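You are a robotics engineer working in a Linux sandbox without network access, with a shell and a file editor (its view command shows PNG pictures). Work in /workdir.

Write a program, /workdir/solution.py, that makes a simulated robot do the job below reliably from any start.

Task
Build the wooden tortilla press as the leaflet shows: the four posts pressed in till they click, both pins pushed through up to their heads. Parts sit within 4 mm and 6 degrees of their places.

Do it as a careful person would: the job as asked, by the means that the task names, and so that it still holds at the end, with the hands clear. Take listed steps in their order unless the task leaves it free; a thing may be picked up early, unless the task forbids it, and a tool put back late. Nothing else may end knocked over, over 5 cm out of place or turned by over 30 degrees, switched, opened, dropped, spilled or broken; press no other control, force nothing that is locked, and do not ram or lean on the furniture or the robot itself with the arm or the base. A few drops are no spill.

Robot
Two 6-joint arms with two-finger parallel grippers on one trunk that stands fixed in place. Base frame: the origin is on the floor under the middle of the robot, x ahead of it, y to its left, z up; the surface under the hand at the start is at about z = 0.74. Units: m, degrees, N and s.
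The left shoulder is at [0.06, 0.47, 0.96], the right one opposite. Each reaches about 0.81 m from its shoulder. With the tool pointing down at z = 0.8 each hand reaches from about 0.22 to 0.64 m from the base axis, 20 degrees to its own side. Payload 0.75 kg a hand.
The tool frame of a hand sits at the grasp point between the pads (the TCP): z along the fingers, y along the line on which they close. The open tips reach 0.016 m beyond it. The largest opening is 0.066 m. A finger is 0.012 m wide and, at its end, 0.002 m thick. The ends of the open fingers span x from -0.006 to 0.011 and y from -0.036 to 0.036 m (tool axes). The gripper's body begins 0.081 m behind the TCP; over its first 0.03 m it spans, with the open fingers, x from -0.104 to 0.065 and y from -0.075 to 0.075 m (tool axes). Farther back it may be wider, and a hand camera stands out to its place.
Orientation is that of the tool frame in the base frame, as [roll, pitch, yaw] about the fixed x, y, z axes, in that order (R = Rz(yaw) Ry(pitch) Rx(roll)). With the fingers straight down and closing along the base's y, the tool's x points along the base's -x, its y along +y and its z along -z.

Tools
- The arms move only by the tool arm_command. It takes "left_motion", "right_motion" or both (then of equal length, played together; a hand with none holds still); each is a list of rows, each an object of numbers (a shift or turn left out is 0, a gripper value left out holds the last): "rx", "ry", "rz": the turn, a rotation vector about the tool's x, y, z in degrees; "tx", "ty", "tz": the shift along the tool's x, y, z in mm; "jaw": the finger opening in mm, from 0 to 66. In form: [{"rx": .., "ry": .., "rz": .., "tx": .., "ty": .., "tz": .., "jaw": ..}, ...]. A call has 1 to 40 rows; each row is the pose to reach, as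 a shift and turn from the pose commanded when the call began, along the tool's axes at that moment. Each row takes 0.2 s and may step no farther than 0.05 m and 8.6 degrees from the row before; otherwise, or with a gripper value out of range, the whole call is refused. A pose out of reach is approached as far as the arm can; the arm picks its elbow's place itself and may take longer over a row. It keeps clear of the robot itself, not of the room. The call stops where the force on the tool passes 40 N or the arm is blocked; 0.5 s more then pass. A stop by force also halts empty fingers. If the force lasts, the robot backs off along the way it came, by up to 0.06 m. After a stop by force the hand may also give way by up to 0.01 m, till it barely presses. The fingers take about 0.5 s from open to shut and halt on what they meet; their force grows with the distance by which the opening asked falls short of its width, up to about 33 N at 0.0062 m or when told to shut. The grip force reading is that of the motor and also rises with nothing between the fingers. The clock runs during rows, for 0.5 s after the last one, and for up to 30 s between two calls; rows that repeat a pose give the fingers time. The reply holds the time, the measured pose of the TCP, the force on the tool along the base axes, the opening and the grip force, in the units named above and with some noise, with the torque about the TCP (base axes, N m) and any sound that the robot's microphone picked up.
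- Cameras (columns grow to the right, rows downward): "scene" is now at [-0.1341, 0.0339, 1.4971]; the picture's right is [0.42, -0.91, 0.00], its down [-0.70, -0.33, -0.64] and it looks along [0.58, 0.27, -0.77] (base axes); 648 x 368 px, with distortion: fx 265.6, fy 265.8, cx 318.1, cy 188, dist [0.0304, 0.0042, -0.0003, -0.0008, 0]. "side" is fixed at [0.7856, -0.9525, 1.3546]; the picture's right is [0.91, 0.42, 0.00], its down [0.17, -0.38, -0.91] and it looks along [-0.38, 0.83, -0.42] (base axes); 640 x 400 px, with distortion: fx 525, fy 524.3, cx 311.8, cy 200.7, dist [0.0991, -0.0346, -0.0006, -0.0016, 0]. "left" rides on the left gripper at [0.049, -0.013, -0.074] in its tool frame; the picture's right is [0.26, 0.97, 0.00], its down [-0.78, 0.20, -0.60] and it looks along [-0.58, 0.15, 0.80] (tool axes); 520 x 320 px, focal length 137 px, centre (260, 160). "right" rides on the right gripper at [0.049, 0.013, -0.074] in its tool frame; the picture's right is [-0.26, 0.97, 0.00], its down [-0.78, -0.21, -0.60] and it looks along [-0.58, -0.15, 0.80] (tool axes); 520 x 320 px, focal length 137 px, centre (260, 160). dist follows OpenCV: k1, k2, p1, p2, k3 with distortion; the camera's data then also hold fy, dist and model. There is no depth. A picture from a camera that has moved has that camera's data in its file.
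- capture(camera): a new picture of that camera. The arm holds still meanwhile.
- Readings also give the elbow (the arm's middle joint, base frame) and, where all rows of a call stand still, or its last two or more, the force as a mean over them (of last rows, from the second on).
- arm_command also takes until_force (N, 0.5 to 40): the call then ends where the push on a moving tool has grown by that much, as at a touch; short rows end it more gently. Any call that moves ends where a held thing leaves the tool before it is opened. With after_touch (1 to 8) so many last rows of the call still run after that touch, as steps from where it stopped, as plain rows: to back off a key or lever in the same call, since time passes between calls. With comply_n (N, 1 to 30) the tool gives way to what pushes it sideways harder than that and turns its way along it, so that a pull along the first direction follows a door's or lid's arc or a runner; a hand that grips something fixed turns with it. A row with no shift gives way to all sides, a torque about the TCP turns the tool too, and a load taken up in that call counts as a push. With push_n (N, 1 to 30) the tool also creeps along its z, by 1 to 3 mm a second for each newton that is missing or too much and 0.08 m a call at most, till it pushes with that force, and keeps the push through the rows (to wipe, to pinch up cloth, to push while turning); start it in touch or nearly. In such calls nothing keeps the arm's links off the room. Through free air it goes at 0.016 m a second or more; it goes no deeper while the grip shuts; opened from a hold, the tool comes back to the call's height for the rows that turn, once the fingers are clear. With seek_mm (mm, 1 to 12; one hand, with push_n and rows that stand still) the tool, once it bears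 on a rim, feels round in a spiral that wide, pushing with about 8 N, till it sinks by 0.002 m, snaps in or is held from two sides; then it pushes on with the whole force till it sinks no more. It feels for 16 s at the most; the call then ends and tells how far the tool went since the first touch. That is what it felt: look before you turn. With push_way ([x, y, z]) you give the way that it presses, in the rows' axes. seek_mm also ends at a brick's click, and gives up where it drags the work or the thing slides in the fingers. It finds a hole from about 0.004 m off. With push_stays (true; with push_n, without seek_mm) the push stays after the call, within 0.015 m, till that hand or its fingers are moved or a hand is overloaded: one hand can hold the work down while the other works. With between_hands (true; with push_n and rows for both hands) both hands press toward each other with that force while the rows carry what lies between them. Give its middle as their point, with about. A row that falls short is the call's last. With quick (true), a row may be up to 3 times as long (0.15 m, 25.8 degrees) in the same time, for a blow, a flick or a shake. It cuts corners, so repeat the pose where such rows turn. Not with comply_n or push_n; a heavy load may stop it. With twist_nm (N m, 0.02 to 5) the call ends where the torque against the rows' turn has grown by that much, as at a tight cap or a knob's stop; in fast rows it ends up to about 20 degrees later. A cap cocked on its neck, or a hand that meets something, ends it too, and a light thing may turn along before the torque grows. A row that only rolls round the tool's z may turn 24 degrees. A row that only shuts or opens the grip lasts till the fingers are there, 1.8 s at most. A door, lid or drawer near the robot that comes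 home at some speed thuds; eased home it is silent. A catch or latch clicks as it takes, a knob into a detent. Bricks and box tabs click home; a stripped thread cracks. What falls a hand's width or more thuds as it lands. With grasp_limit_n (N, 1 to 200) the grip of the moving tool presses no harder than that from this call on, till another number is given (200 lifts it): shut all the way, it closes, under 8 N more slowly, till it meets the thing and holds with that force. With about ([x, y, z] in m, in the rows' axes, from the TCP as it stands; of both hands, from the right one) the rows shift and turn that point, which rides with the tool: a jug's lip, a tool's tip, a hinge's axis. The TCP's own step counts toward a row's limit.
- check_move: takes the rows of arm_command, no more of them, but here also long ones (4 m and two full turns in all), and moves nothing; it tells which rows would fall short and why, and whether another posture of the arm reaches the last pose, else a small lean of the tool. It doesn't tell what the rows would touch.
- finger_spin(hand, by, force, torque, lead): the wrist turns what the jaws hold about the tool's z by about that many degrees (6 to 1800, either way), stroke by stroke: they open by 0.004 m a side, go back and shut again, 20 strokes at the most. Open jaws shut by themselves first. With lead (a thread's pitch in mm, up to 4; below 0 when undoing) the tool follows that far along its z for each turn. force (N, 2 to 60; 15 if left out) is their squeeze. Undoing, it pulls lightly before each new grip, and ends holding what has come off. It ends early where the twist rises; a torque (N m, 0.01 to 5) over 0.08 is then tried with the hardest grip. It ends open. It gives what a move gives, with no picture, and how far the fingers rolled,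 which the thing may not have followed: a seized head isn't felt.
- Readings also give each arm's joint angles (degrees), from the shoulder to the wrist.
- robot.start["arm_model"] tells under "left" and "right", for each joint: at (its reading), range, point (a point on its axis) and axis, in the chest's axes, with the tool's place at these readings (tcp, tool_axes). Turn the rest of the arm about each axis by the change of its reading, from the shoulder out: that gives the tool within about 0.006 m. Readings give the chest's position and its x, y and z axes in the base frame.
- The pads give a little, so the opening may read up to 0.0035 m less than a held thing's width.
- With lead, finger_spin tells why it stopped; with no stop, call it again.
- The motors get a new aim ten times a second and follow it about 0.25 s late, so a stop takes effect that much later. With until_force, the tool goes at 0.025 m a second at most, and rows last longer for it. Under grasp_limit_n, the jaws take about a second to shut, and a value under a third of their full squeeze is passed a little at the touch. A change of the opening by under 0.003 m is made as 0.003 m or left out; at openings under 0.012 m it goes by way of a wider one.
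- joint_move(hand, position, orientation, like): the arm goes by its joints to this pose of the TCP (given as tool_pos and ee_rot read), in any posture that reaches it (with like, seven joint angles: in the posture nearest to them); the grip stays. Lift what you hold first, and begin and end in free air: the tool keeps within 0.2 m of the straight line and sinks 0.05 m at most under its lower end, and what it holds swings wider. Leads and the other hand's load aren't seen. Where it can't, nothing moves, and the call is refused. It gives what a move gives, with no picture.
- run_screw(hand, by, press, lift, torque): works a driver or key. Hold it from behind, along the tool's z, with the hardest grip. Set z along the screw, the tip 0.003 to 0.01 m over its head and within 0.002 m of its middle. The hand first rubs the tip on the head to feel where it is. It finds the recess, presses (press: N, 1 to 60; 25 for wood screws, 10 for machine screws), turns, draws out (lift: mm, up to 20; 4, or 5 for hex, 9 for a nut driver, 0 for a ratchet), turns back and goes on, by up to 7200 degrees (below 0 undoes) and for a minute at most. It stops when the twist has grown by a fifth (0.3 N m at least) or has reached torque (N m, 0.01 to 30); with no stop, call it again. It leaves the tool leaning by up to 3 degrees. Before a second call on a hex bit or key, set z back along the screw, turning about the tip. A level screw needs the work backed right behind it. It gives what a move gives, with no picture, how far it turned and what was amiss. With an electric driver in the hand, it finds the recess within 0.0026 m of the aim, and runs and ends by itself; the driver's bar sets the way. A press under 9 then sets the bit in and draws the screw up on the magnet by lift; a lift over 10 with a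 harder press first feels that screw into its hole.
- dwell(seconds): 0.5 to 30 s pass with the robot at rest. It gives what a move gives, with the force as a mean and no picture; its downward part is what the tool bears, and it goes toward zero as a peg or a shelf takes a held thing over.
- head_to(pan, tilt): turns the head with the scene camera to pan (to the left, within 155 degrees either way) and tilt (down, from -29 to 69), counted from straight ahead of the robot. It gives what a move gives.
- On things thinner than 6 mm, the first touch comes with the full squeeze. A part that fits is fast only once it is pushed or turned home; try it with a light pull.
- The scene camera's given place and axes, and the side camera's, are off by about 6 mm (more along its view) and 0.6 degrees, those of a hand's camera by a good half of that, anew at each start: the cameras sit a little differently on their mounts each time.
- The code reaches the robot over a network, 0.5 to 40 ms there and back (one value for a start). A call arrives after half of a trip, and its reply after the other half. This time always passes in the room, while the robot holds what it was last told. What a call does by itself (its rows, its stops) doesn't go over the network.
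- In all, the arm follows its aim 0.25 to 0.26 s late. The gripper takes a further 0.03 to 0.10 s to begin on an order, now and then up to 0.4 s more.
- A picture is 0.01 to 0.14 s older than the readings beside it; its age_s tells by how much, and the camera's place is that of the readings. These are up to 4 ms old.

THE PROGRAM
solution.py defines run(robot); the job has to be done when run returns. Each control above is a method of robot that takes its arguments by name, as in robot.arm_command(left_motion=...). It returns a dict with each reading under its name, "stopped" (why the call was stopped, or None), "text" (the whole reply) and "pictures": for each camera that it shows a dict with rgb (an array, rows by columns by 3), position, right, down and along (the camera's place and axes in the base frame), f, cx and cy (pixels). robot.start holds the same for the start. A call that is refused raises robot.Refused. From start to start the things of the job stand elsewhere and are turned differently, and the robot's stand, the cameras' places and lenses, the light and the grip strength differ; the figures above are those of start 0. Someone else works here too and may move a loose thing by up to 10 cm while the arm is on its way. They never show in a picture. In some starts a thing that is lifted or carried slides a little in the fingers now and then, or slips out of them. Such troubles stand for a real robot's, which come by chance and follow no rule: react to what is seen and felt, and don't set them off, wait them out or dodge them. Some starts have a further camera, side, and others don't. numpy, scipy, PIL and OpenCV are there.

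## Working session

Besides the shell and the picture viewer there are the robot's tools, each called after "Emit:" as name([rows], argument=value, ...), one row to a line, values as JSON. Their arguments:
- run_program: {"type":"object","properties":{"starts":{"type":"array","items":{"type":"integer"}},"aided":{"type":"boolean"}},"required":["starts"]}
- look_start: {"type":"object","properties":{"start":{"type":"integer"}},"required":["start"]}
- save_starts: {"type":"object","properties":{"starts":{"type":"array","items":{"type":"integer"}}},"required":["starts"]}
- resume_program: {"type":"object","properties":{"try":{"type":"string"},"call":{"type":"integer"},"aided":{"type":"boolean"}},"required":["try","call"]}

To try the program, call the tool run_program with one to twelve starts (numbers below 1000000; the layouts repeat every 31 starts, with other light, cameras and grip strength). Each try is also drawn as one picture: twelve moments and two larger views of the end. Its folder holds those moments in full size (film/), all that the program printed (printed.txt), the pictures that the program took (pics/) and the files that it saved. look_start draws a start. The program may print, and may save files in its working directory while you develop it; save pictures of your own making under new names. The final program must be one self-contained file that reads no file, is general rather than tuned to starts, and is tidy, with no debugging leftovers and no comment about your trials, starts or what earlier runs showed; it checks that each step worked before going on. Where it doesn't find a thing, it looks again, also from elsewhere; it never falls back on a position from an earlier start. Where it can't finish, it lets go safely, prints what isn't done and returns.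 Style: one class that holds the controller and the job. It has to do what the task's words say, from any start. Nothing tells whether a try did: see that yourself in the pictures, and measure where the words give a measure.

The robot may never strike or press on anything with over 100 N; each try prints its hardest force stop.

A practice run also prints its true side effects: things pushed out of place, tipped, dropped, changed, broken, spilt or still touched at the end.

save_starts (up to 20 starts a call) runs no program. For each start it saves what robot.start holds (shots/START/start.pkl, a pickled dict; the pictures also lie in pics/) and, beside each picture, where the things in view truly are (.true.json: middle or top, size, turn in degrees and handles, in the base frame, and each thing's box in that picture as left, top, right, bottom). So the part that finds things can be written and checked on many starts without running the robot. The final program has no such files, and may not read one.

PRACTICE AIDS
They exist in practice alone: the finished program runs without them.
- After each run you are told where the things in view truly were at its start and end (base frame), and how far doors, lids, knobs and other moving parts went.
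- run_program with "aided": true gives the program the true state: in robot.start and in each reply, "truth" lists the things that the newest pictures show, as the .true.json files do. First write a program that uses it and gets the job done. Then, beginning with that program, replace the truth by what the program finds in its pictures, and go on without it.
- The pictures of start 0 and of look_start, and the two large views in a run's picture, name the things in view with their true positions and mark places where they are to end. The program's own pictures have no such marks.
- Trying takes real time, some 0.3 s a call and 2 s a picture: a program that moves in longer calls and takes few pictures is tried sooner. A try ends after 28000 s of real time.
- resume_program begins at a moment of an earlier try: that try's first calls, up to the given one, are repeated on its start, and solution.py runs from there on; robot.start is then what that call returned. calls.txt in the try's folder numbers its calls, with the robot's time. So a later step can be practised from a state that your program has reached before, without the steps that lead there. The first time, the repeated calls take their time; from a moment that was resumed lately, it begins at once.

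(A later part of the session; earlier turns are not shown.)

```bash
cd /workdir && cat src/c_vision.py src/d_sense.py
```

```text
# ---------------------------------------------------------------- pictures

def stated_pose(picture):
    pose = shift(picture["position"])
    pose[:3, :3] = Rotation.from_matrix(np.c_[picture["right"], picture["down"], picture["along"]]).as_matrix()
    return pose


def project(picture, points):
    """Pixels of points that are given in the camera's frame."""
    x, y = points[..., 0] / points[..., 2], points[..., 1] / points[..., 2]
    if "dist" in picture:
        k1, k2, p1, p2, k3 = picture["dist"]
        r = np.minimum(x * x + y * y, 3)
        grow = 1 + r * (k1 + r * (k2 + r * k3))
        x, y = x * grow + 2 * p1 * x * y + p2 * (r + 2 * x * x), y * grow + p1 * (r + 2 * y * y) + 2 * p2 * x * y
    return np.stack([picture["f"] * x + picture["cx"], picture.get("fy", picture["f"]) * y + picture["cy"]], -1) - 0.5


def in_frame(picture, pixels, border=3):
    return ((pixels > border) & (pixels < np.array(picture["rgb"].shape[1::-1]) - 1 - border)).all(-1)


def cast(scene, eye, rays):
    """What each ray meets first among the scene's (model, pose) pairs and the table."""
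    count = len(rays)
    hit = Record(depth=np.where(rays[:, 2] < -1e-3, (TABLE - eye[2]) / np.minimum(rays[:, 2], -1e-3), 9.0) + 0.006,
                 thing=np.full(count, -1), solid=np.zeros(count, int), normal=np.tile(Z, (count, 1)),
                 colour=np.tile(np.array(COLOURS["table"], float), (count, 1)))
    for k, (model, pose) in enumerate(scene):
        origin, ways = (eye - pose[:3, 3]) @ pose[:3, :3], rays @ pose[:3, :3]
        middle = model.middle - origin
        near = np.flatnonzero(middle @ middle - np.maximum(ways @ middle, 0) ** 2 < model.radius ** 2)
        if not len(near):
            continue
        slope = (ways[near] @ model.planes[..., :3].reshape(-1, 3).T).reshape(len(near), *model.planes.shape[:2])
        slope[np.abs(slope) < 1e-9] = 1e-9
        reach = -(model.planes[..., :3] @ origin + model.planes[..., 3]) / slope
        entries = np.where(slope < 0, reach, -9)
        face, entry = entries.argmax(2), entries.max(2)
        entry[(entry > np.where(slope > 0, reach, 9).min(2)) | (entry < 0)] = 99
        rows = np.flatnonzero(entry.min(1) < hit.depth[near])
        solid, near = entry[rows].argmin(1), near[rows]
        hit.depth[near], hit.thing[near], hit.solid[near] = entry[rows, solid], k, solid
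        hit.normal[near] = model.planes[solid, face[rows, solid], :3] @ pose[:3, :3].T
        hit.colour[near] = model.colours[solid]
    return hit


def features(colours):
    """Brightness and two hues, scaled so that a change of light moves them little."""
    level = colours.sum(-1) / 3 + 15
    return np.stack([0.35 * np.log(level), (colours[..., 0] - colours[..., 1]) / level,
                     (colours[..., 1] - colours[..., 2]) / level], -1)


def outline(picture, camera, scene, k, gap=2.0):
    """Samples of the edges of the scene's k-th thing that should show, about gap pixels apart."""
    model, pose = scene[k]
    edges, relative = model.edges, inverse(camera) @ pose
    sight = edges[:, :3] - inverse(relative)[:3, 3]
    front = [(sight * edges[:, i:i + 3]).sum(1) < 0 for i in (6, 9)]
    sharp = (edges[:, 6:9] * edges[:, 9:12]).sum(1) < 0.6
    points = apply(relative, edges[:, :3])
    index = np.flatnonzero(((front[0] != front[1]) | (front[0] & sharp)) & (points[:, 2] > 0.01))
    points = points[index]
    pixels = project(picture, points)
    steps = project(picture, points + edges[index, 3:6] @ relative[:3, :3].T * edges[index, 12:]) - pixels
    run = np.cumsum(np.minimum(norm(steps, axis=1), gap)) // gap
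    keep = in_frame(picture, pixels) & (np.diff(run, prepend=0) > 0)
    index, points, pixels, steps = index[keep], points[keep], pixels[keep], unit(steps[keep])
    normals = np.c_[-steps[:, 1], steps[:, 0]]
    distance, aside = norm(points, axis=1), np.c_[normals, np.zeros(len(index))] * 0.8 / picture["f"]
    rays = unit(np.vstack([points / points[:, 2:] + way * aside for way in (-1, 1)])) @ camera[:3, :3].T
    hit = Record(**{name: value.reshape(2, len(index), *value.shape[1:])
                    for name, value in vars(cast(scene, camera[:3, 3], rays)).items()})
    slack = 0.002 + 3 * distance / picture["f"]
    own = (hit.thing == k) & (hit.solid == model.owner[index]) & (np.abs(hit.depth - distance) < 2 * slack)
    differs = (hit.colour[0] != hit.colour[1]).any(1) | (model.creases & (hit.normal.prod(0).sum(1) < 0.7))
    good = own.any(0) & differs & (own | (hit.depth > distance - 0.6 * slack)).all(0)
    lit = hit.colour * (0.55 + 0.45 * np.clip(hit.normal[..., 2:], 0, 1))
    pull = picture["f"] / points[:, 2:] * np.c_[normals, -(normals * points[:, :2]).sum(1) / points[:, 2]]
    pull = pull @ relative[:3, :3]
    return Record(pixels=pixels[good], normals=normals[good], sides=lit[:, good], index=index[good],
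                  jacobian=np.c_[pull, np.cross(edges[index, :3], pull)][good])


def responses(picture, edges, reach):
    """How much each place on each edge's normal, in half pixels, looks like that edge; and the colours there."""
    offsets = np.arange(-reach - 1, reach + 1.01, 0.5)
    image = picture.setdefault("float", picture["rgb"].astype(np.float32))
    colours = 0
    for aside in (-1, 0, 1):
        centres = edges.pixels + aside * edges.normals[:, ::-1] * [1, -1]
        grid = (centres[:, None] + edges.normals[:, None] * offsets[:, None]).astype(np.float32)
        colours = colours + cv2.remap(image, grid, None, cv2.INTER_LINEAR, borderMode=cv2.BORDER_REPLICATE) / 3
    seen = features(colours)
    step, expected = seen[:, 4:] - seen[:, :-4], features(edges.sides[1]) - features(edges.sides[0])
    scale = np.c_[np.full(len(expected), 0.2), np.repeat(0.1 + 0.22 * norm(expected[:, 1:], axis=1)[:, None], 2, 1)]
    actual, wanted = step / scale[:, None], (expected / scale)[:, None]
    part = np.clip((actual * wanted).sum(2) / ((wanted ** 2).sum(2) + 1e-6), 0.5, 1.4)
    likeness = np.exp(-0.5 * ((actual - part[..., None] * wanted) ** 2).sum(2))
    return offsets[2:-2], norm(step, axis=2) * likeness, colours


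def match(picture, edges, reach):
    """The offset in pixels and the strength of the best edge near each sample."""
    offsets, response, colours = responses(picture, edges, reach)
    rows = np.arange(len(response))
    peak = (response >= np.roll(response, 1, 1)) & (response > np.roll(response, -1, 1))
    peak[:, [0, -1]] = False
    best = (np.sqrt(response) * peak * np.exp(-0.5 * (offsets / reach) ** 2)).argmax(1)
    slope = np.einsum("nsc,nc->ns", colours[:, 3:-1] - colours[:, 1:-3], colours[rows, best + 4] - colours[rows, best])
    window = np.clip(best[:, None] + np.arange(-3, 4), 0, len(offsets) - 1)
    weight = np.maximum(slope[rows[:, None], window], 0)
    weight = np.maximum(weight - 0.3 * weight.max(1, keepdims=True), 0) + 1e-9
    return (weight * offsets[window]).sum(1) / weight.sum(1), response[rows, best] * peak[rows, best]


def root(covariance):
    values, vectors = np.linalg.eigh(covariance)
    return vectors * np.sqrt(np.maximum(values, 1e-14))


def search(picture, edges, covariance):
    """The twist within the covariance that lays the samples best on edges, by a random search that narrows."""
    factor = root(covariance)
    thin = slice(None, None, len(edges.pixels) // 200 + 1)
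    edges = Record(pixels=edges.pixels[thin], normals=edges.normals[thin], sides=edges.sides[:, thin],
                   jacobian=edges.jacobian[thin])
    moves = (edges.jacobian @ factor).astype(np.float32)
    scatter = np.percentile(norm(moves, axis=1), 80)
    if scatter < 0.7:
        return np.zeros(6)
    reach = int(np.clip(3.5 * scatter, 4, 40))
    response = np.minimum(responses(picture, edges, reach)[1], 0.15).astype(np.float32)
    response[:, [0, -1]] = 0
    random = np.random.default_rng(0)
    trials = random.normal(size=(int(np.clip(400 * scatter, 400, 4000)), 6))
    first = np.arange(len(moves)) * response.shape[1]
    for blur, scale in ((0.6, 0.5), (0.45, 0.3), (0.3, 0.15), (0.15, 0.08), (0, 0)):
        soft = cv2.GaussianBlur(response, (0, 1), max(1.0, blur * min(scatter, 12))).ravel()
        places = np.clip(2 * (trials.astype(np.float32) @ moves.T + reach) + 0.5, 0, 4 * reach).astype(int)
        score = soft[first + places].sum(1) - 0.03 * (trials ** 2).sum(1)
        best = trials[np.argsort(-score)[:20]]
        trials = np.vstack([best, np.repeat(best, 40, 0)
                            + scale * random.normal(size=(800, 6)) * random.random((800, 1))])
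    return factor @ best[0]


def fit(picture, camera, scene, k, covariance, fewest=10):
    """Fits the scene's k-th thing to the picture. Gives the twist of the thing, its information matrix and how
    many of its edges were met; None where too little of it shows."""
    model, pose = scene[k]
    factor = root(covariance)

    def sample(twist):
        return outline(picture, camera,
                       scene[:k] + [(model, pose @ from_twist(twist))] + scene[k + 1:], k)

    edges = sample(np.zeros(6))
    if len(edges.pixels) < fewest:
        return None
    twist = search(picture, edges, covariance)
    for reach in (3, 2, 1.5) if twist.any() else (2,):
        edges = sample(twist) if twist.any() else edges
        if len(edges.pixels) < fewest:
            return None
        offsets, strength = match(picture, edges, reach)
        trust, start = np.clip(strength / 0.15, 0, 1) ** 2 * (strength > 0.025), twist
        for _ in range(6):
            misses = offsets - edges.jacobian @ (twist - start)
            weight = trust / (1 + (misses / (0.3 * reach)) ** 2) ** 2 / 0.6 ** 2
            information = edges.jacobian.T @ (edges.jacobian * weight[:, None])
            evidence = edges.jacobian.T @ (weight * offsets) + information @ start
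            twist = factor @ np.linalg.solve(factor.T @ information @ factor + np.eye(6), factor.T @ evidence)
    slack = np.clip(0.4 * MM * norm(edges.jacobian[:, :3], axis=1), 0.8, 1.3)
    met = np.clip((strength - 0.015) / 0.05, 0, 1) * (np.abs(offsets - edges.jacobian @ (twist - start)) < slack)
    plain = np.clip(norm(features(edges.sides[1]) - features(edges.sides[0]), axis=1) / 0.4, 0.25, 1)
    return Record(relative=inverse(camera) @ pose @ from_twist(twist), twist=twist, information=information,
                  slope=evidence - information @ twist, count=len(met), share=met @ plain / plain.sum(), edges=edges)


# ---------------------------------------------------------------- the controller and the job

# An arm's errors: joint offsets, give per N m, a part that changes from posture to posture, the shoulder's shift.
OFFSETS, GIVE, LOCAL, STAND = slice(0, 6), slice(6, 12), slice(12, 18), slice(18, 21)
LOCAL_ERROR = np.array([0.05, 0.05, 0.07, 0.12, 0.12, 0.15])
ARM_ERROR = np.r_[[1.5, 1.5, 2, 3, 3, 3], [1e-4, 0.12, 0.25, 0.8, 0.8, 1e-4], LOCAL_ERROR, [4 * MM] * 3]
GOOD_SHARE = 0.45


class Setback(Exception):
    """Something did not go as planned; the step is worth another try."""


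class PressBuilder:
    def __init__(self, robot):
        self.robot = robot
        self.covariance = np.zeros((0, 0))
        self.bodies, self.things, self.arms, self.cameras = [], [], {}, {}
        for side in SHOULDERS:
            self.arms[side] = Record(
                side=side, errors=np.zeros(len(ARM_ERROR)), states=self.add_states(np.diag(ARM_ERROR ** 2)),
                joints=None, aim=None, held=None, way=np.zeros(6), lag=np.array([0, -0.6, -0.3, 0, 0, 0.0]),
                play=np.array([0.3, 0.45, 0.35, 0.12, 0.15, 0.35]))
            self.cameras[side] = self.add_body(self.arms[side], hand_camera_mount(side), spread((2, 2, 4), 0.35))
        for name in ("scene", "side"):
            if name in robot.start["pictures"]:
                stand = Record(parent=None, pose=np.eye(4), states=None)
                self.cameras[name] = self.add_body(stand, np.eye(4), spread((6, 6, 11), 0.6))
        self.note(robot.start)

    # ------------------------------------------------------------ the estimate

    def add_states(self, covariance):
        first = len(self.covariance)
        self.covariance = block_diag(self.covariance, covariance)
        return np.arange(first, len(self.covariance))

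    def add_body(self, parent, pose, covariance, **more):
        self.bodies.append(Record(parent=parent, pose=pose, states=self.add_states(covariance), **more))
        return self.bodies[-1]

    def other(self, arm):
        return self.arms["left" if arm.side == "right" else "right"]

    def error_basis(self, arm, joints):
        """How the joints' true angles depend on the arm's errors."""
        torques = gravity_torques(chain(arm.side, joints), arm.held.shape.mass if arm.held else 0)
        return np.c_[np.eye(6), np.diag(torques), np.eye(6), np.zeros((6, 3))]

    def arm_frames(self, arm):
        frames = chain(arm.side, arm.joints + arm.basis @ arm.errors)
        return shift(arm.errors[STAND]) @ np.array(frames)

    def pose(self, body):
        """Where an arm's tool, a camera or a thing is in the room."""
        if body is None:
            return np.eye(4)
        return self.arm_frames(body)[-1] if hasattr(body, "joints") else self.pose(body.parent) @ body.pose

    def jacobian(self, body):
        """How the body's twist depends on the filter's states."""
        result = np.zeros((6, len(self.covariance)))
        if hasattr(body, "joints"):
            frames = self.arm_frames(body)
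            back = inverse(frames[-1])
            axes = np.array([adjoint(back @ joint)[:, 3:] @ axis for joint, axis in zip(frames, JOINT_AXES)])
            result[:, body.states] = np.radians(axes.T) @ body.basis
            result[:3, body.states[STAND]] = back[:3, :3]
        elif body is not None:
            result = adjoint(inverse(body.pose)) @ self.jacobian(body.parent)
            if body.states is not None:
                result[:, body.states] += np.eye(6)
        return result

    def relative(self, body, reference):
        """The body's pose as seen from the reference, and the jacobian of its twist."""
        pose = inverse(self.pose(reference)) @ self.pose(body)
        return pose, self.jacobian(body) - adjoint(inverse(pose)) @ self.jacobian(reference)

    def doubt(self, body, reference):
        jacobian = self.relative(body, reference)[1]
        return jacobian @ self.covariance @ jacobian.T

    def measure(self, body, reference, pose, information, slope, floor):
        """Takes in a measured pose of the body as seen from the reference."""
        soften = np.linalg.inv(np.eye(6) + information @ floor)
        information, slope = soften @ information, soften @ slope
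        done = np.zeros(len(self.covariance))
        for _ in range(3):
            present, jacobian = self.relative(body, reference)
            miss = to_twist(inverse(present) @ pose) + jacobian @ done
            cross = self.covariance @ jacobian.T
            gain = cross @ np.linalg.inv(np.eye(6) + information @ jacobian @ cross)
            change = gain @ (information @ miss + slope) - done
            done += change
            for arm in self.arms.values():
                arm.errors += change[arm.states]
            for each in self.bodies:
                each.pose = each.pose @ from_twist(change[each.states])
            if norm(jacobian @ change) < 0.01:
                break
        self.covariance -= gain @ information @ cross.T
        self.covariance = (self.covariance + self.covariance.T) / 2

    def loosen(self, body, covariance):
        self.covariance[np.ix_(body.states, body.states)] += covariance

    def put(self, body, parent, pose, covariance):
        """Forgets what was known of the body and sets it anew."""
        body.parent, body.pose = parent, pose
        self.covariance[body.states] = self.covariance[:, body.states] = 0
        self.loosen(body, covariance)

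    def attach(self, body, parent):
        """From now on the body moves with this parent."""
        pose, jacobian = self.relative(body, parent)
        cross = jacobian @ self.covariance
        self.covariance[body.states], self.covariance[:, body.states] = cross, cross.T
        self.covariance[np.ix_(body.states, body.states)] = cross @ jacobian.T
        body.parent, body.pose = parent, pose

    def note(self, reply):
        """Takes in the readings of a reply."""
        for side, arm in self.arms.items():
            tool = shift(reply[side + "_tool_pos"])
            tool[:3, :3] = Rotation.from_euler("xyz", reply[side + "_ee_rot"], degrees=True).as_matrix()
            sense = -1 if side == "left" else 1
            coarse = np.delete(reply[side + "_joint angles"], 2) * [sense, 1, 1, sense, 1, sense]
            joints = min(postures(side, tool), key=lambda each: np.abs(each - coarse).max())
            joints = joints if np.abs(joints - coarse).max() < 1 else coarse
            if arm.joints is not None and np.abs(joints - arm.joints).max() > 0.1:
                keep = 0.9 * np.exp(-np.abs(joints - arm.joints).max() / 20)
                local = arm.states[LOCAL]
                arm.errors[LOCAL] *= keep
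                self.covariance[local] *= keep
                self.covariance[:, local] *= keep
                self.covariance[local, local] += (1 - keep ** 2) * LOCAL_ERROR ** 2
            arm.joints, arm.basis = joints, self.error_basis(arm, joints)
            arm.opening, arm.force = reply[side + "_gripper_width"], np.array(reply[side + "_wrist_force"])
        return reply

    # ------------------------------------------------------------ looking

    def known(self):
        return [thing for thing in self.things if thing.found]

    def robot_scene(self):
        scene = [(PLATFORM_MODEL, np.eye(4))]
        for arm in self.arms.values():
            frames = self.arm_frames(arm)
            fingers = [frames[-1] @ shift(0, way * arm.opening / 2, 0) for way in (1, -1)]
            scene += [(LIMB_MODEL, frames[1] @ turn(Y, ELBOW_SET)), (LIMB_MODEL, frames[3]), (BODY_MODEL, frames[-1]),
                      *zip(FINGERTIP_MODELS, fingers), *zip(KNUCKLE_MODELS, fingers)]
        return scene

    def scene(self, first):
        """All that may show in a picture, beginning with the given thing."""
        things = [first] + [thing for thing in self.known() if thing is not first]
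        return [shown(thing.shape, self.pose(thing)) for thing in things] + self.robot_scene()

    def photograph(self, name):
        picture = dict(self.robot.capture(camera=name)["pictures"][name], camera=self.cameras[name])
        if name not in self.arms:
            picture["camera"].parent.pose = stated_pose(picture)
        return picture

    def look(self, name, *focus):
        """Takes a picture and learns from it. Tells whether the things in focus were all seen in it."""
        return self.study(self.photograph(name), focus)

    def study(self, picture, focus=()):
        camera, robot = picture["camera"], self.robot_scene()
        things = self.known()
        scene = [shown(thing.shape, self.pose(thing)) for thing in things] + robot
        outlines = [outline(picture, self.pose(camera), scene, k) for k in range(len(things))]
        order = sorted(range(len(things)), key=lambda k: (things[k].missed > 0, -len(outlines[k].pixels)))
        standing = [k for k in order if not hasattr(things[k].parent, "joints") and len(outlines[k].pixels) >= 10]
        guess = self.guess_camera(picture, [(things[k], outlines[k]) for k in standing]) if standing else None
        for thing in self.things:
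            thing.seen = thing.absent = False
        for k in order:
            thing = things[k]
            if len(outlines[k].pixels) >= 10 or any(thing is each for each in focus):
                carried = hasattr(thing.parent, "joints")
                self.sight(picture, thing, any(thing is each for each in focus), None if carried else guess)
                guess = None if thing.seen and not carried and len(outlines[k].pixels) > 60 else guess
        return all(thing.seen for thing in focus)

    def guess_camera(self, picture, sighted):
        """Where a camera of doubtful pose is, judged by all that stands in its view; None if it is known well."""
        pose, doubt = self.pose(picture["camera"]), self.doubt(picture["camera"], sighted[0][0])
        edges = Record(pixels=np.vstack([each.pixels for _, each in sighted]),
                       normals=np.vstack([each.normals for _, each in sighted]),
                       sides=np.hstack([each.sides for _, each in sighted]),
                       jacobian=np.vstack([-each.jacobian @ adjoint(inverse(self.pose(thing)) @ pose)
                                           for thing, each in sighted]))
        if np.median(norm(edges.jacobian @ root(doubt), axis=1)) < 2.5:
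            return None
        return pose @ from_twist(search(picture, edges, doubt))

    def sight(self, picture, thing, in_focus, guess=None):
        """Fits one thing to the picture. A thing in focus is also sought farther off, for it may have moved."""
        camera, scene = picture["camera"], self.scene(thing)
        self.loosen(thing, spread(0.03, 0.02))
        pose, doubt = self.pose(camera), self.doubt(thing, camera)
        if guess is not None:
            lever = adjoint(inverse(scene[0][1]) @ guess)
            pose, doubt = guess, self.doubt(thing, None) + lever @ spread(3, 0.7) @ lever.T
        doubt = 2 * doubt + thing.shape.blur
        result = fit(picture, pose, scene, 0, doubt)
        if in_focus:
            freedom = self.freedom(thing)
            wider = fit(picture, pose, scene, 0, doubt + freedom)
            if wider and wider.share > GOOD_SHARE and (
                    not result or wider.share > result.share + 0.05 + 2 / wider.count):
                self.loosen(thing, freedom)
                result = wider
        if result and result.share > GOOD_SHARE + 2 / result.count:
            self.measure(thing, camera, result.relative, result.information, result.slope, thing.shape.blur)
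            thing.seen, thing.missed = True, 0
        elif result and result.count > 40 and result.share < 0.35:
            thing.absent, thing.missed = True, thing.missed + 1
        return result

    def freedom(self, thing, millimetres=7, degrees=8):
        """The covariance of a slide: between the fingers for a held thing, else level."""
        if hasattr(thing.parent, "joints"):
            axes = inverse(thing.pose) @ shift(0, 0, 0.006) @ turn(X, 90)
        else:
            axes = inverse(self.pose(thing)) @ shift(apply(self.pose(thing), thing.shape.model.middle[None])[0])
        return adjoint(axes) @ spread((millimetres, millimetres, 0.3), (0.5, 0.5, degrees)) @ adjoint(axes).T

    def calibrate_mount(self, picture, arm):
        """Finds how a hand's camera sits on its mount from the fingertips in its picture."""
        camera = picture["camera"]
        for model, way in zip(FINGERTIP_MODELS, (1, -1)):
            finger = Record(parent=arm, pose=shift(0, way * arm.opening / 2, 0), states=None)
            scene = [(model, self.pose(finger))] + [each for each in self.robot_scene() if each[0] is not model]
            result = fit(picture, self.pose(camera), scene, 0, 2 * self.doubt(finger, camera))
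            if result and result.share > 0.7:
                self.measure(finger, camera, result.relative, result.information, result.slope, spread(0.15, 0.7))
```

```bash
cd /workdir && cat src/f_move.py src/g_plan.py
```

```text
    # ------------------------------------------------------------ moving

    def joints_for(self, arm, tool, bend=None):
        """The joint readings at which the tool is truly at the pose, with the wrist bent as now unless told."""
        joints = postures(arm.side, shift(-arm.errors[STAND]) @ tool)
        joints = joints[int(arm.joints[4] + arm.errors[4] < 0) if bend is None else bend]
        if np.isnan(joints).any():
            raise Setback("a pose is out of reach")
        joints = joints - self.error_basis(arm, joints) @ arm.errors
        if (joints < JOINT_RANGE[0]).any() or (joints > JOINT_RANGE[1]).any():
            raise Setback("a pose is beyond a joint's range")
        return joints

    def command(self, arm, aims, jaw=None, **options):
        """One call with a row for each of the commanded joint angles."""
        steps = inverse(chain(arm.side, arm.aim)[-1]) @ chain(arm.side, np.array(aims))[-1]
        rows = [dict(zip(("tx", "ty", "tz", "rx", "ry", "rz"), map(float, [*twist[:3] / MM, *np.degrees(twist[3:])])))
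                for twist in map(to_twist, steps)]
        if jaw is not None:
            rows[0]["jaw"] = float(np.clip(jaw / MM, 0, 66))
        reply = self.note(self.robot.arm_command(**{arm.side + "_motion": rows}, **options))
        arm.aim = aims[-1]
        if reply["stopped"]:
            arm.aim, arm.way = arm.joints + arm.lag, np.zeros(6)
            raise Setback(reply["stopped"])
        return reply

    def play(self, arm, aims, pace=1.0, jaw=None):
        """Moves the aim along a path of joint angles, starting and ending gently."""
        aims = np.vstack([arm.aim, aims])
        aims = np.vstack([np.linspace(a, b, int(np.abs(b - a).max() / 2) + 2)[:-1] for a, b in zip(aims, aims[1:])]
                         + [aims[-1]])
        tools = chain(arm.side, aims)[-1]
        turns = Rotation.from_matrix((inverse(tools[:-1]) @ tools[1:])[:, :3, :3]).magnitude()
        effort = np.max([norm(np.diff(tools[:, :3, 3], axis=0), axis=1) / 0.04, np.degrees(turns) / 7.5,
                         np.abs(np.diff(aims, axis=0)).max(1) / 9], 0)
        effort = np.r_[0, np.cumsum(effort + 1e-9)] / pace
        count = int(np.ceil(effort[-1])) + (effort[-1] > 0.5)
        marks = np.cumsum(np.r_[0.5, np.ones(max(count - 2, 0)), 0.5][:count])
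        rows = np.array([np.interp(marks / marks[-1] * effort[-1], effort, each) for each in aims.T]).T
        rows[:, 2] = np.maximum(rows[:, 2], ELBOW_SET + 4)
        rows = np.clip(rows, JOINT_RANGE[0] + 0.2, JOINT_RANGE[1] - 0.2)
        for first in range(0, count, 22):
            reply = self.command(arm, rows[first:first + 22], jaw)
        return reply

    def bearing(self, arm, joints, push):
        """By how much the aim has to lead the soft joints to bear the load in the hand and to push with it."""
        frames = chain(arm.side, joints)
        if not arm.held:
            return joint_torques(frames, apply(frames[-1], TIP[None])[0], push) / STIFFNESS
        shape = arm.held.shape
        centre, lead = apply(frames[-1] @ arm.held.pose, np.array([shape.centre, shape.lead]))
        return (joint_torques(frames, centre, 9.81 * shape.mass * Z) + joint_torques(frames, lead, push)) / STIFFNESS

    def follow(self, arm, path, pace=1.0, jaw=None, push=None):
        """Moves along a path of joint readings, in free air or in touch and pushing with a force. The aim leads each
        joint by its sag and its friction; in free air both are learnt from how far the joint fell short."""
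        aims, before, force = [], arm.joints, np.zeros(3) if push is None else push
        for joints in path:
            moves = np.abs(joints - before) > 0.04
            way = np.where(moves, np.sign(joints - before), arm.way)
            if np.abs(joints - before).max() < 8 and (way != arm.way).any() and not force.any():
                aims.append(before + arm.lag + arm.play * way + self.bearing(arm, before, force))
            pushing = self.bearing(arm, joints, force) - self.bearing(arm, joints, 0 * force)
            arm.way = np.where(np.abs(pushing) > 0.4 * arm.play, np.sign(pushing), way)
            aims.append(joints + arm.lag + arm.play * arm.way + self.bearing(arm, joints, force))
            before = np.where(moves, joints, before)
        far = np.abs(path[-1] - arm.joints).max() > 15
        reply = self.play(arm, aims, pace, jaw)
        if push is None:
            short = np.clip(path[-1] - arm.joints, -1.5, 1.5)
            arm.lag = arm.lag + (0.6 if far else 0.35) * short
            arm.play = np.clip(arm.play + (0.04 if far else 0.12) * short * arm.way, 0.05, 1.0)
        return reply

    def line(self, arm, tool):
        """The joint readings along the straight line from where the tool is to the pose."""
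        start = self.pose(arm)
        twist = to_twist(inverse(start) @ tool)
        count = int(max(norm(twist[:3]) / 0.015, np.degrees(norm(twist[3:])) / 4)) + 1
        path = np.array([self.joints_for(arm, start @ from_twist(twist * (i + 1) / count)) for i in range(count)])
        if np.abs(np.diff(np.vstack([arm.joints, path]), axis=0)).max() > 40:
            raise Setback("a joint would have to swing round")
        return path

    def glide(self, arm, tool, pace=0.5, **options):
        return self.follow(arm, self.line(arm, tool), pace, **options)

    def settle(self, arm, tool, tolerance=1.0 * MM, point=TIP, tries=4):
        """Brings the tool to the pose till the given point of it is within the tolerance."""
        for _ in range(tries):
            miss = inverse(tool) @ self.pose(arm)
            if norm(apply(miss, point[None]) - point) < tolerance and norm(to_twist(miss)[3:]) < tolerance / 0.07:
                return True
            self.glide(arm, tool)
        return False

    def relax(self, arm):
        """Takes all push out of the arm where it stands."""
        arm.way = np.zeros(6)
        self.follow(arm, [arm.joints], 0.5, push=np.zeros(3))

    def set_jaw(self, arm, opening):
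        return self.command(arm, [arm.aim], opening)

    def swing(self, arm, joints):
        """Goes by the joints, which also makes the commanded pose known exactly."""
        tool, sense = chain(arm.side, joints)[-1], -1 if arm.side == "left" else 1
        reply = self.note(self.robot.joint_move(
            hand=arm.side, position=tool[:3, 3].tolist(),
            orientation=Rotation.from_matrix(tool[:3, :3]).as_euler("xyz", degrees=True).tolist(),
            like=np.insert(joints * [sense, 1, 1, sense, 1, sense], 2, 0).tolist()))
        arm.aim, arm.way = joints, np.zeros(6)
        if reply["stopped"]:
            arm.aim = arm.joints + arm.lag
            raise Setback(reply["stopped"])

    def obstacles(self, arm, *without):
        """The boxes that this arm has to keep clear of."""
        other = self.other(arm)
        frames = self.arm_frames(other)
        blocks = self.furniture(arm.held, *without) + placed(frames[-1], gripper_blocks(other.opening))
        return blocks + placed(frames[3], LIMB_BLOCKS) + placed(frames[1] @ turn(Y, ELBOW_SET), LIMB_BLOCKS)

    def furniture(self, *without):
        return PLATFORM_BLOCKS + [block for thing in self.known() if not any(thing is each for each in without)
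                                  for block in placed(self.pose(thing), thing.shape.blocks)]

    def path_room(self, arm, path, opening):
        """The clearance of the hand and its load at close steps along a path of joint readings."""
        steps = np.vstack([np.linspace(a, b, int(np.abs(b - a).max() / 1.5) + 2) for a, b in zip(path, path[1:])])
        frames = chain(arm.side, steps + arm.basis @ arm.errors)
        own = gripper_skin(opening)
        if arm.held:
            own = np.vstack([own, apply(arm.held.pose, arm.held.shape.skin)])
        points = np.hstack([apply(frames[-1], own), apply(frames[3], skin(LIMB_BLOCKS, 0.08))]) + arm.errors[STAND]
        room = np.minimum(distances(points, self.obstacles(arm), 0.04), points[..., 2] - TABLE).min(1)
        return room, apply(frames[-1], own)

    def raised(self, arm, joints, height):
        """The same posture with the hand higher, and nearer the shoulder if it has to be."""
        tool = chain(arm.side, joints)[-1]
        inward = unit((SHOULDERS[arm.side] - tool[:3, 3]) * [1, 1, 0])
        for back in (0, 0.03, 0.08):
            result = postures(arm.side, shift(height * Z + back * inward) @ tool)[int(joints[4] < 0)]
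            if np.abs(result - joints).max() < 50 and (result > JOINT_RANGE[0]).all() and (result < JOINT_RANGE[1]).all():
                return result
        return joints - [0, height / 0.008, 0, 0, 0, 0]

    def travel(self, arm, tool, bend, jaw=None):
        self.travel_to(arm, self.joints_for(arm, tool, bend), jaw)

    def travel_to(self, arm, goal, jaw=None):
        """Goes to a posture on the lowest path that is clear."""
        opening = arm.opening if jaw is None else max(jaw, arm.opening)
        ends = self.path_room(arm, [arm.joints, goal], opening)[0][[0, -1]]
        best, best_room = None, -np.inf
        for height, tuck in ((0, 0), (0.03, 0), (0.06, 0), (0.1, 0), (0.15, 0), (0.06, 1), (0.12, 1), (0.22, 0)):
            path = [arm.joints, self.raised(arm, arm.joints, height), self.raised(arm, goal, height), goal]
            if tuck:
                path[2:2] = [np.r_[each[0], 0, 75, each[3:]] for each in path[1:3]]
            room, points = self.path_room(arm, path, opening)
            run = np.r_[0, np.cumsum(norm(np.diff(points, axis=0), axis=2).max(1))]
            needed = np.minimum(0.022, np.minimum(ends[0] + 0.15 * run, ends[1] + 0.15 * (run[-1] - run)) - 0.003)
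            if (room - needed).min() > best_room:
                best, best_room = path, (room - needed).min()
            if best_room >= 0:
                break
        if best_room < -0.012:
            raise Setback("no clear path")
        self.follow(arm, best[1:], 0.6 if arm.held and arm.held.shape.mass > 0.2 else 1.0, jaw)

    def park(self, arm):
        """Takes the hand aside, out of the other's way and out of the head's view."""
        self.travel_to(arm, np.array([-20 if arm.side == "left" else 0, -25, 85, 0, 75, 0.0]))

    # ------------------------------------------------------------ planning

    def reach(self, arm, tools):
        """For runs of tool poses, the last axis but two: the strain of the worst pose and the wrist's bend."""
        joints = postures(arm.side, shift(-arm.errors[STAND]) @ tools) - arm.basis @ arm.errors
        cost = strain(joints).max(-2)
        cost[~(np.ptp(joints, axis=-3).max(-1) < 70)] = np.inf
        return cost.min(-1), cost.argmin(-1)

    @staticmethod
    def room(tools, openings, blocks, table=True):
        """The least clearance of the gripper over runs of tool poses, each run with its own opening."""
        if not len(tools):
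            return np.zeros(0)
        points = apply(tools, gripper_skin(openings)[:, None])
        gaps = distances(points, blocks, 0.02)
        if table:
            gaps = np.minimum(gaps, 4 * (points[..., 2] - TABLE))
        return (gaps - SKIN_MARGIN).min((1, 2))

    def rate(self, arm, tools, cost, widths, blocks, checked, margins, most=400):
        """Adds to the cost of runs of tool poses what reach and clearance cost, and picks the jaws' margins."""
        strains, bends = self.reach(arm, tools)
        cost = cost + strains
        index = np.argsort(cost)[:min(np.isfinite(cost).sum(), 4 * most)]
        heights = apply(tools[index], gripper_skin(widths[index])[:, None, ::5])[..., 2].min((1, 2))
        index = index[heights > TABLE][:most]
        total, openings = np.full(len(cost), np.inf), widths.copy()
        for margin in margins:
            gap = self.room(tools[index, checked], widths[index] + 2 * margin, blocks)
            trial = cost[index] + np.where(gap > 1.2 * MM, 5 * np.clip(1 - gap / margins[0], 0, 1) ** 2, np.inf)
            better = trial < total[index]
            total[index[better]], openings[index[better]] = trial[better], widths[index[better]] + 2 * margin
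            index = index[gap < margin - 1.5 * MM]
        return Record(cost=total, bend=bends, opening=openings)

    def pick_ways(self, arm, part, pose=None):
        """What each grip costs for taking the part from where it lies."""
        shape, pose = part.shape, self.pose(part) if pose is None else pose
        tools = pose @ shape.grips
        runs = np.stack([tools @ shift(0, 0, -0.05), tools @ shift(0, 0, -0.02), tools, shift(0, 0, 0.04) @ tools], 1)
        tilt = angle_between(tools[:, :3, 2], -Z)
        cost = np.where(tilt < 72, shape.weakness + (tilt / 50) ** 2, np.inf)
        blocks = self.furniture(part) + placed(pose, shape.blocks)
        return self.rate(arm, runs, cost, shape.widths, blocks, slice(0, 3), (8 * MM, 5 * MM, 3 * MM))

    def host(self, step):
        return next(thing for thing in self.things if thing.kind == step.host)

    def place_ways(self, arm, step, part, grips, widths):
        """What each grip costs for bringing the part to its place."""
        host = self.pose(self.host(step))
        goal, back = host @ step.entered, host[:3, :3] @ -step.way
        tools = goal @ grips
        runs = np.stack([shift(back * step.hover) @ tools, shift(back * step.hover / 2) @ tools, tools,
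                         tools @ shift(0, 0, -0.04)], 1)
        tilt = angle_between(tools[:, :3, 2], -Z)
        lead = apply(inverse(grips), part.shape.lead[None])[:, 0]
        bearing = np.degrees(np.arctan2(lead[:, 0] - 0.0487, lead[:, 2] + 0.0742))
        hidden = np.clip((bearing - 5) / 12, 0, 1) + np.clip((-27 - bearing) / 8, 0, 1)
        cost = np.where(tilt < 65, (tilt / step.tilt) ** 2 + step.sight * hidden + 8 * norm(lead, axis=1), np.inf)
        blocks = self.furniture(part) + placed(goal, part.shape.blocks)
        ways = self.rate(arm, runs, cost, widths, blocks, slice(2, 4), (5 * MM,))
        index = np.flatnonzero(np.isfinite(ways.cost))
        ways.cost[index[self.room(runs[index, :2], widths[index], self.furniture(part)) < 2 * MM]] = np.inf
        return ways

    def place_costs(self, arm, step, part):
        """For each of the shape's grips, the least cost of placing the part in any of its like poses."""
        shape = part.shape
        cost = self.place_ways(arm, step, part, shape.grips, shape.widths).cost.reshape(len(shape.symmetries), -1)
        return np.tile(cost.min(0), len(cost)) + shape.weakness

    def pairings(self, part, holds, cost, wanted):
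        """The cheapest handovers from one of the holds to one of the shape's grips, as new holds."""
        shape, index = part.shape, np.flatnonzero(np.isfinite(cost))
        if not holds or not len(index):
            return []
        grips, widths = np.array([hold.grip for hold in holds]), np.array([hold.width for hold in holds])
        apart = angle_between(grips[:, None, :3, 2], shape.grips[index, :3, 2])
        bound = np.array([hold.cost for hold in holds])[:, None] + cost[index] + 2 + ((apart - 105) / 50) ** 2
        bound[apart < 55] = np.inf
        order = np.argsort(bound, axis=None)[:min(np.isfinite(bound).sum(), 3000)]
        found = []
        for first in range(0, len(order), 150):
            i, j = np.unravel_index(order[first:first + 150], bound.shape)
            if len(found) >= wanted and found[wanted - 1].cost < bound[i[0], j[0]]:
                break
            takes, openings = shape.grips[index[j]], shape.widths[index[j]] + 0.016
            gap = 2 * self.room(takes[:, None], openings, shape.blocks, False)
            runs = inverse(grips[i])[:, None] @ takes[:, None] @ shift(np.outer([0, -0.025], Z))
            for width in np.unique(widths):
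                rows = np.flatnonzero((widths[i] == width) & (gap > 0.008))
                blocks = gripper_blocks(width) + gripper_blocks(width + 0.016)[len(BODY_BLOCKS):]
                for opening in (openings[rows], openings[rows] - 0.016):
                    gap[rows] = np.minimum(gap[rows], self.room(runs[rows], opening, blocks, False))
                gap[(widths[i] == width) & ~np.isin(np.arange(len(gap)), rows)] = 0
            found += [Record(cost=bound[i[n], j[n]] + 4 * max(0, 1 - gap[n] / 0.009) ** 2, grip=takes[n],
                             width=shape.widths[index[j[n]]], before=holds[i[n]]) for n in np.flatnonzero(gap > 0.0025)]
            found.sort(key=lambda hold: hold.cost)
        return found[:wanted]

    def meeting(self, part, giver, given, taken):
        """The best pose in the air for handing the part over between two grips."""
        taker = self.other(giver)
        wrists = [apply(grip, -HAND * Z[None])[0] - part.shape.centre for grip in (given, taken)]
        across = unit(wrists[0] - wrists[1]) * (1 if giver.side == "left" else -1)
        up = wrists[0] + wrists[1] + 1e-3 * given[:3, 0]
        level = inverse(frame(across, unit(up - across * (up @ across)), part.shape.centre))
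        x, y, z, yaw, pitch, roll = np.array(np.meshgrid(
            (0.36, 0.43), (-0.08, 0.0, 0.08), (0.85, 0.89, 0.95), (-45, -20, 0, 20, 45), (-75, -50, -25, 0, 25, 50),
            (-20, 0, 20))).reshape(6, -1)
        poses = shift(np.c_[x, y, z]) @ turn(Z, yaw) @ turn(Y, pitch) @ turn(X, roll) @ level
        runs = [(poses @ grip)[:, None] @ shift(np.outer([0, -0.06], Z)) for grip in (given, taken)]
        (cost, bends), (more, more_bends) = self.reach(giver, runs[0]), self.reach(taker, runs[1])
        cost = cost + more + 12 * (z - 0.85) + (yaw / 60) ** 2 + (roll / 40) ** 2
        index = np.argsort(cost)[:min(np.isfinite(cost).sum(), 150)]
        blocks = self.furniture(part)
        points = np.hstack([apply(run[index, k], gripper_skin(0.05)[::2]) for run in runs for k in (0, 1)]
                           + [apply(poses[index], part.shape.skin)])
        index = index[np.minimum(distances(points, blocks), points[..., 2] - TABLE - 0.02).min(1, initial=1) > 0.02]
        if len(index):
            return Record(pose=poses[index[0]], cost=cost[index[0]], bends=(bends[index[0]], more_bends[index[0]]))
        return None

    def plan(self, step, part):
        """The cheapest chain of holds, from the table or the present grip to one that can place the part."""
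        shape, chains = part.shape, []
        finals = {side: self.place_costs(arm, step, part) for side, arm in self.arms.items()}
        for side, arm in self.arms.items():
            if arm.held is part:
                grip = inverse(part.pose)
                holds = [Record(cost=0.0, grip=grip, width=arm.width, before=None)]
                direct = [self.place_ways(arm, step, part, shape.symmetries @ grip,
                                          np.full(len(shape.symmetries), arm.width)).cost.min()]
            elif self.other(arm).held is part:
                continue
            else:
                ways = self.pick_ways(arm, part)
                index = np.argsort(ways.cost)[:np.isfinite(ways.cost).sum()]
                holds = [Record(cost=ways.cost[i], grip=shape.grips[i], width=shape.widths[i], before=None,
                                bend=ways.bend[i], opening=ways.opening[i]) for i in index]
                direct = finals[side][index]
            chains += [(hold.cost + cost, arm, [hold]) for hold, cost in zip(holds, direct) if np.isfinite(cost)]
            other = self.other(arm)
            if shape.mass < 0.2:
                ends = self.pairings(part, holds[:60], finals[other.side], 6)
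                chains += self.completed(part, arm, ends)
                if min([each[0] for each in chains], default=99) > 12:
                    between = self.pairings(part, holds[:20], shape.weakness, 150)[::3]
                    chains += self.completed(part, arm, self.pairings(part, between, finals[side], 4))
        return min(chains, key=lambda each: each[0], default=None)

    def completed(self, part, first_arm, ends):
        """Those chains of holds for whose handovers there are meeting places, with their whole cost."""
        chains = []
        for end in ends:
            holds, arm, cost = [end], first_arm, end.cost
            while holds[0].before:
                holds.insert(0, holds[0].before)
            for given, taken in zip(holds, holds[1:]):
                taken.meeting = self.meeting(part, arm, given.grip, taken.grip)
                arm, cost = self.other(arm), cost + (taken.meeting.cost / 2 if taken.meeting else np.inf)
            if np.isfinite(cost):
                chains.append((cost, first_arm, holds))
        return chains
```

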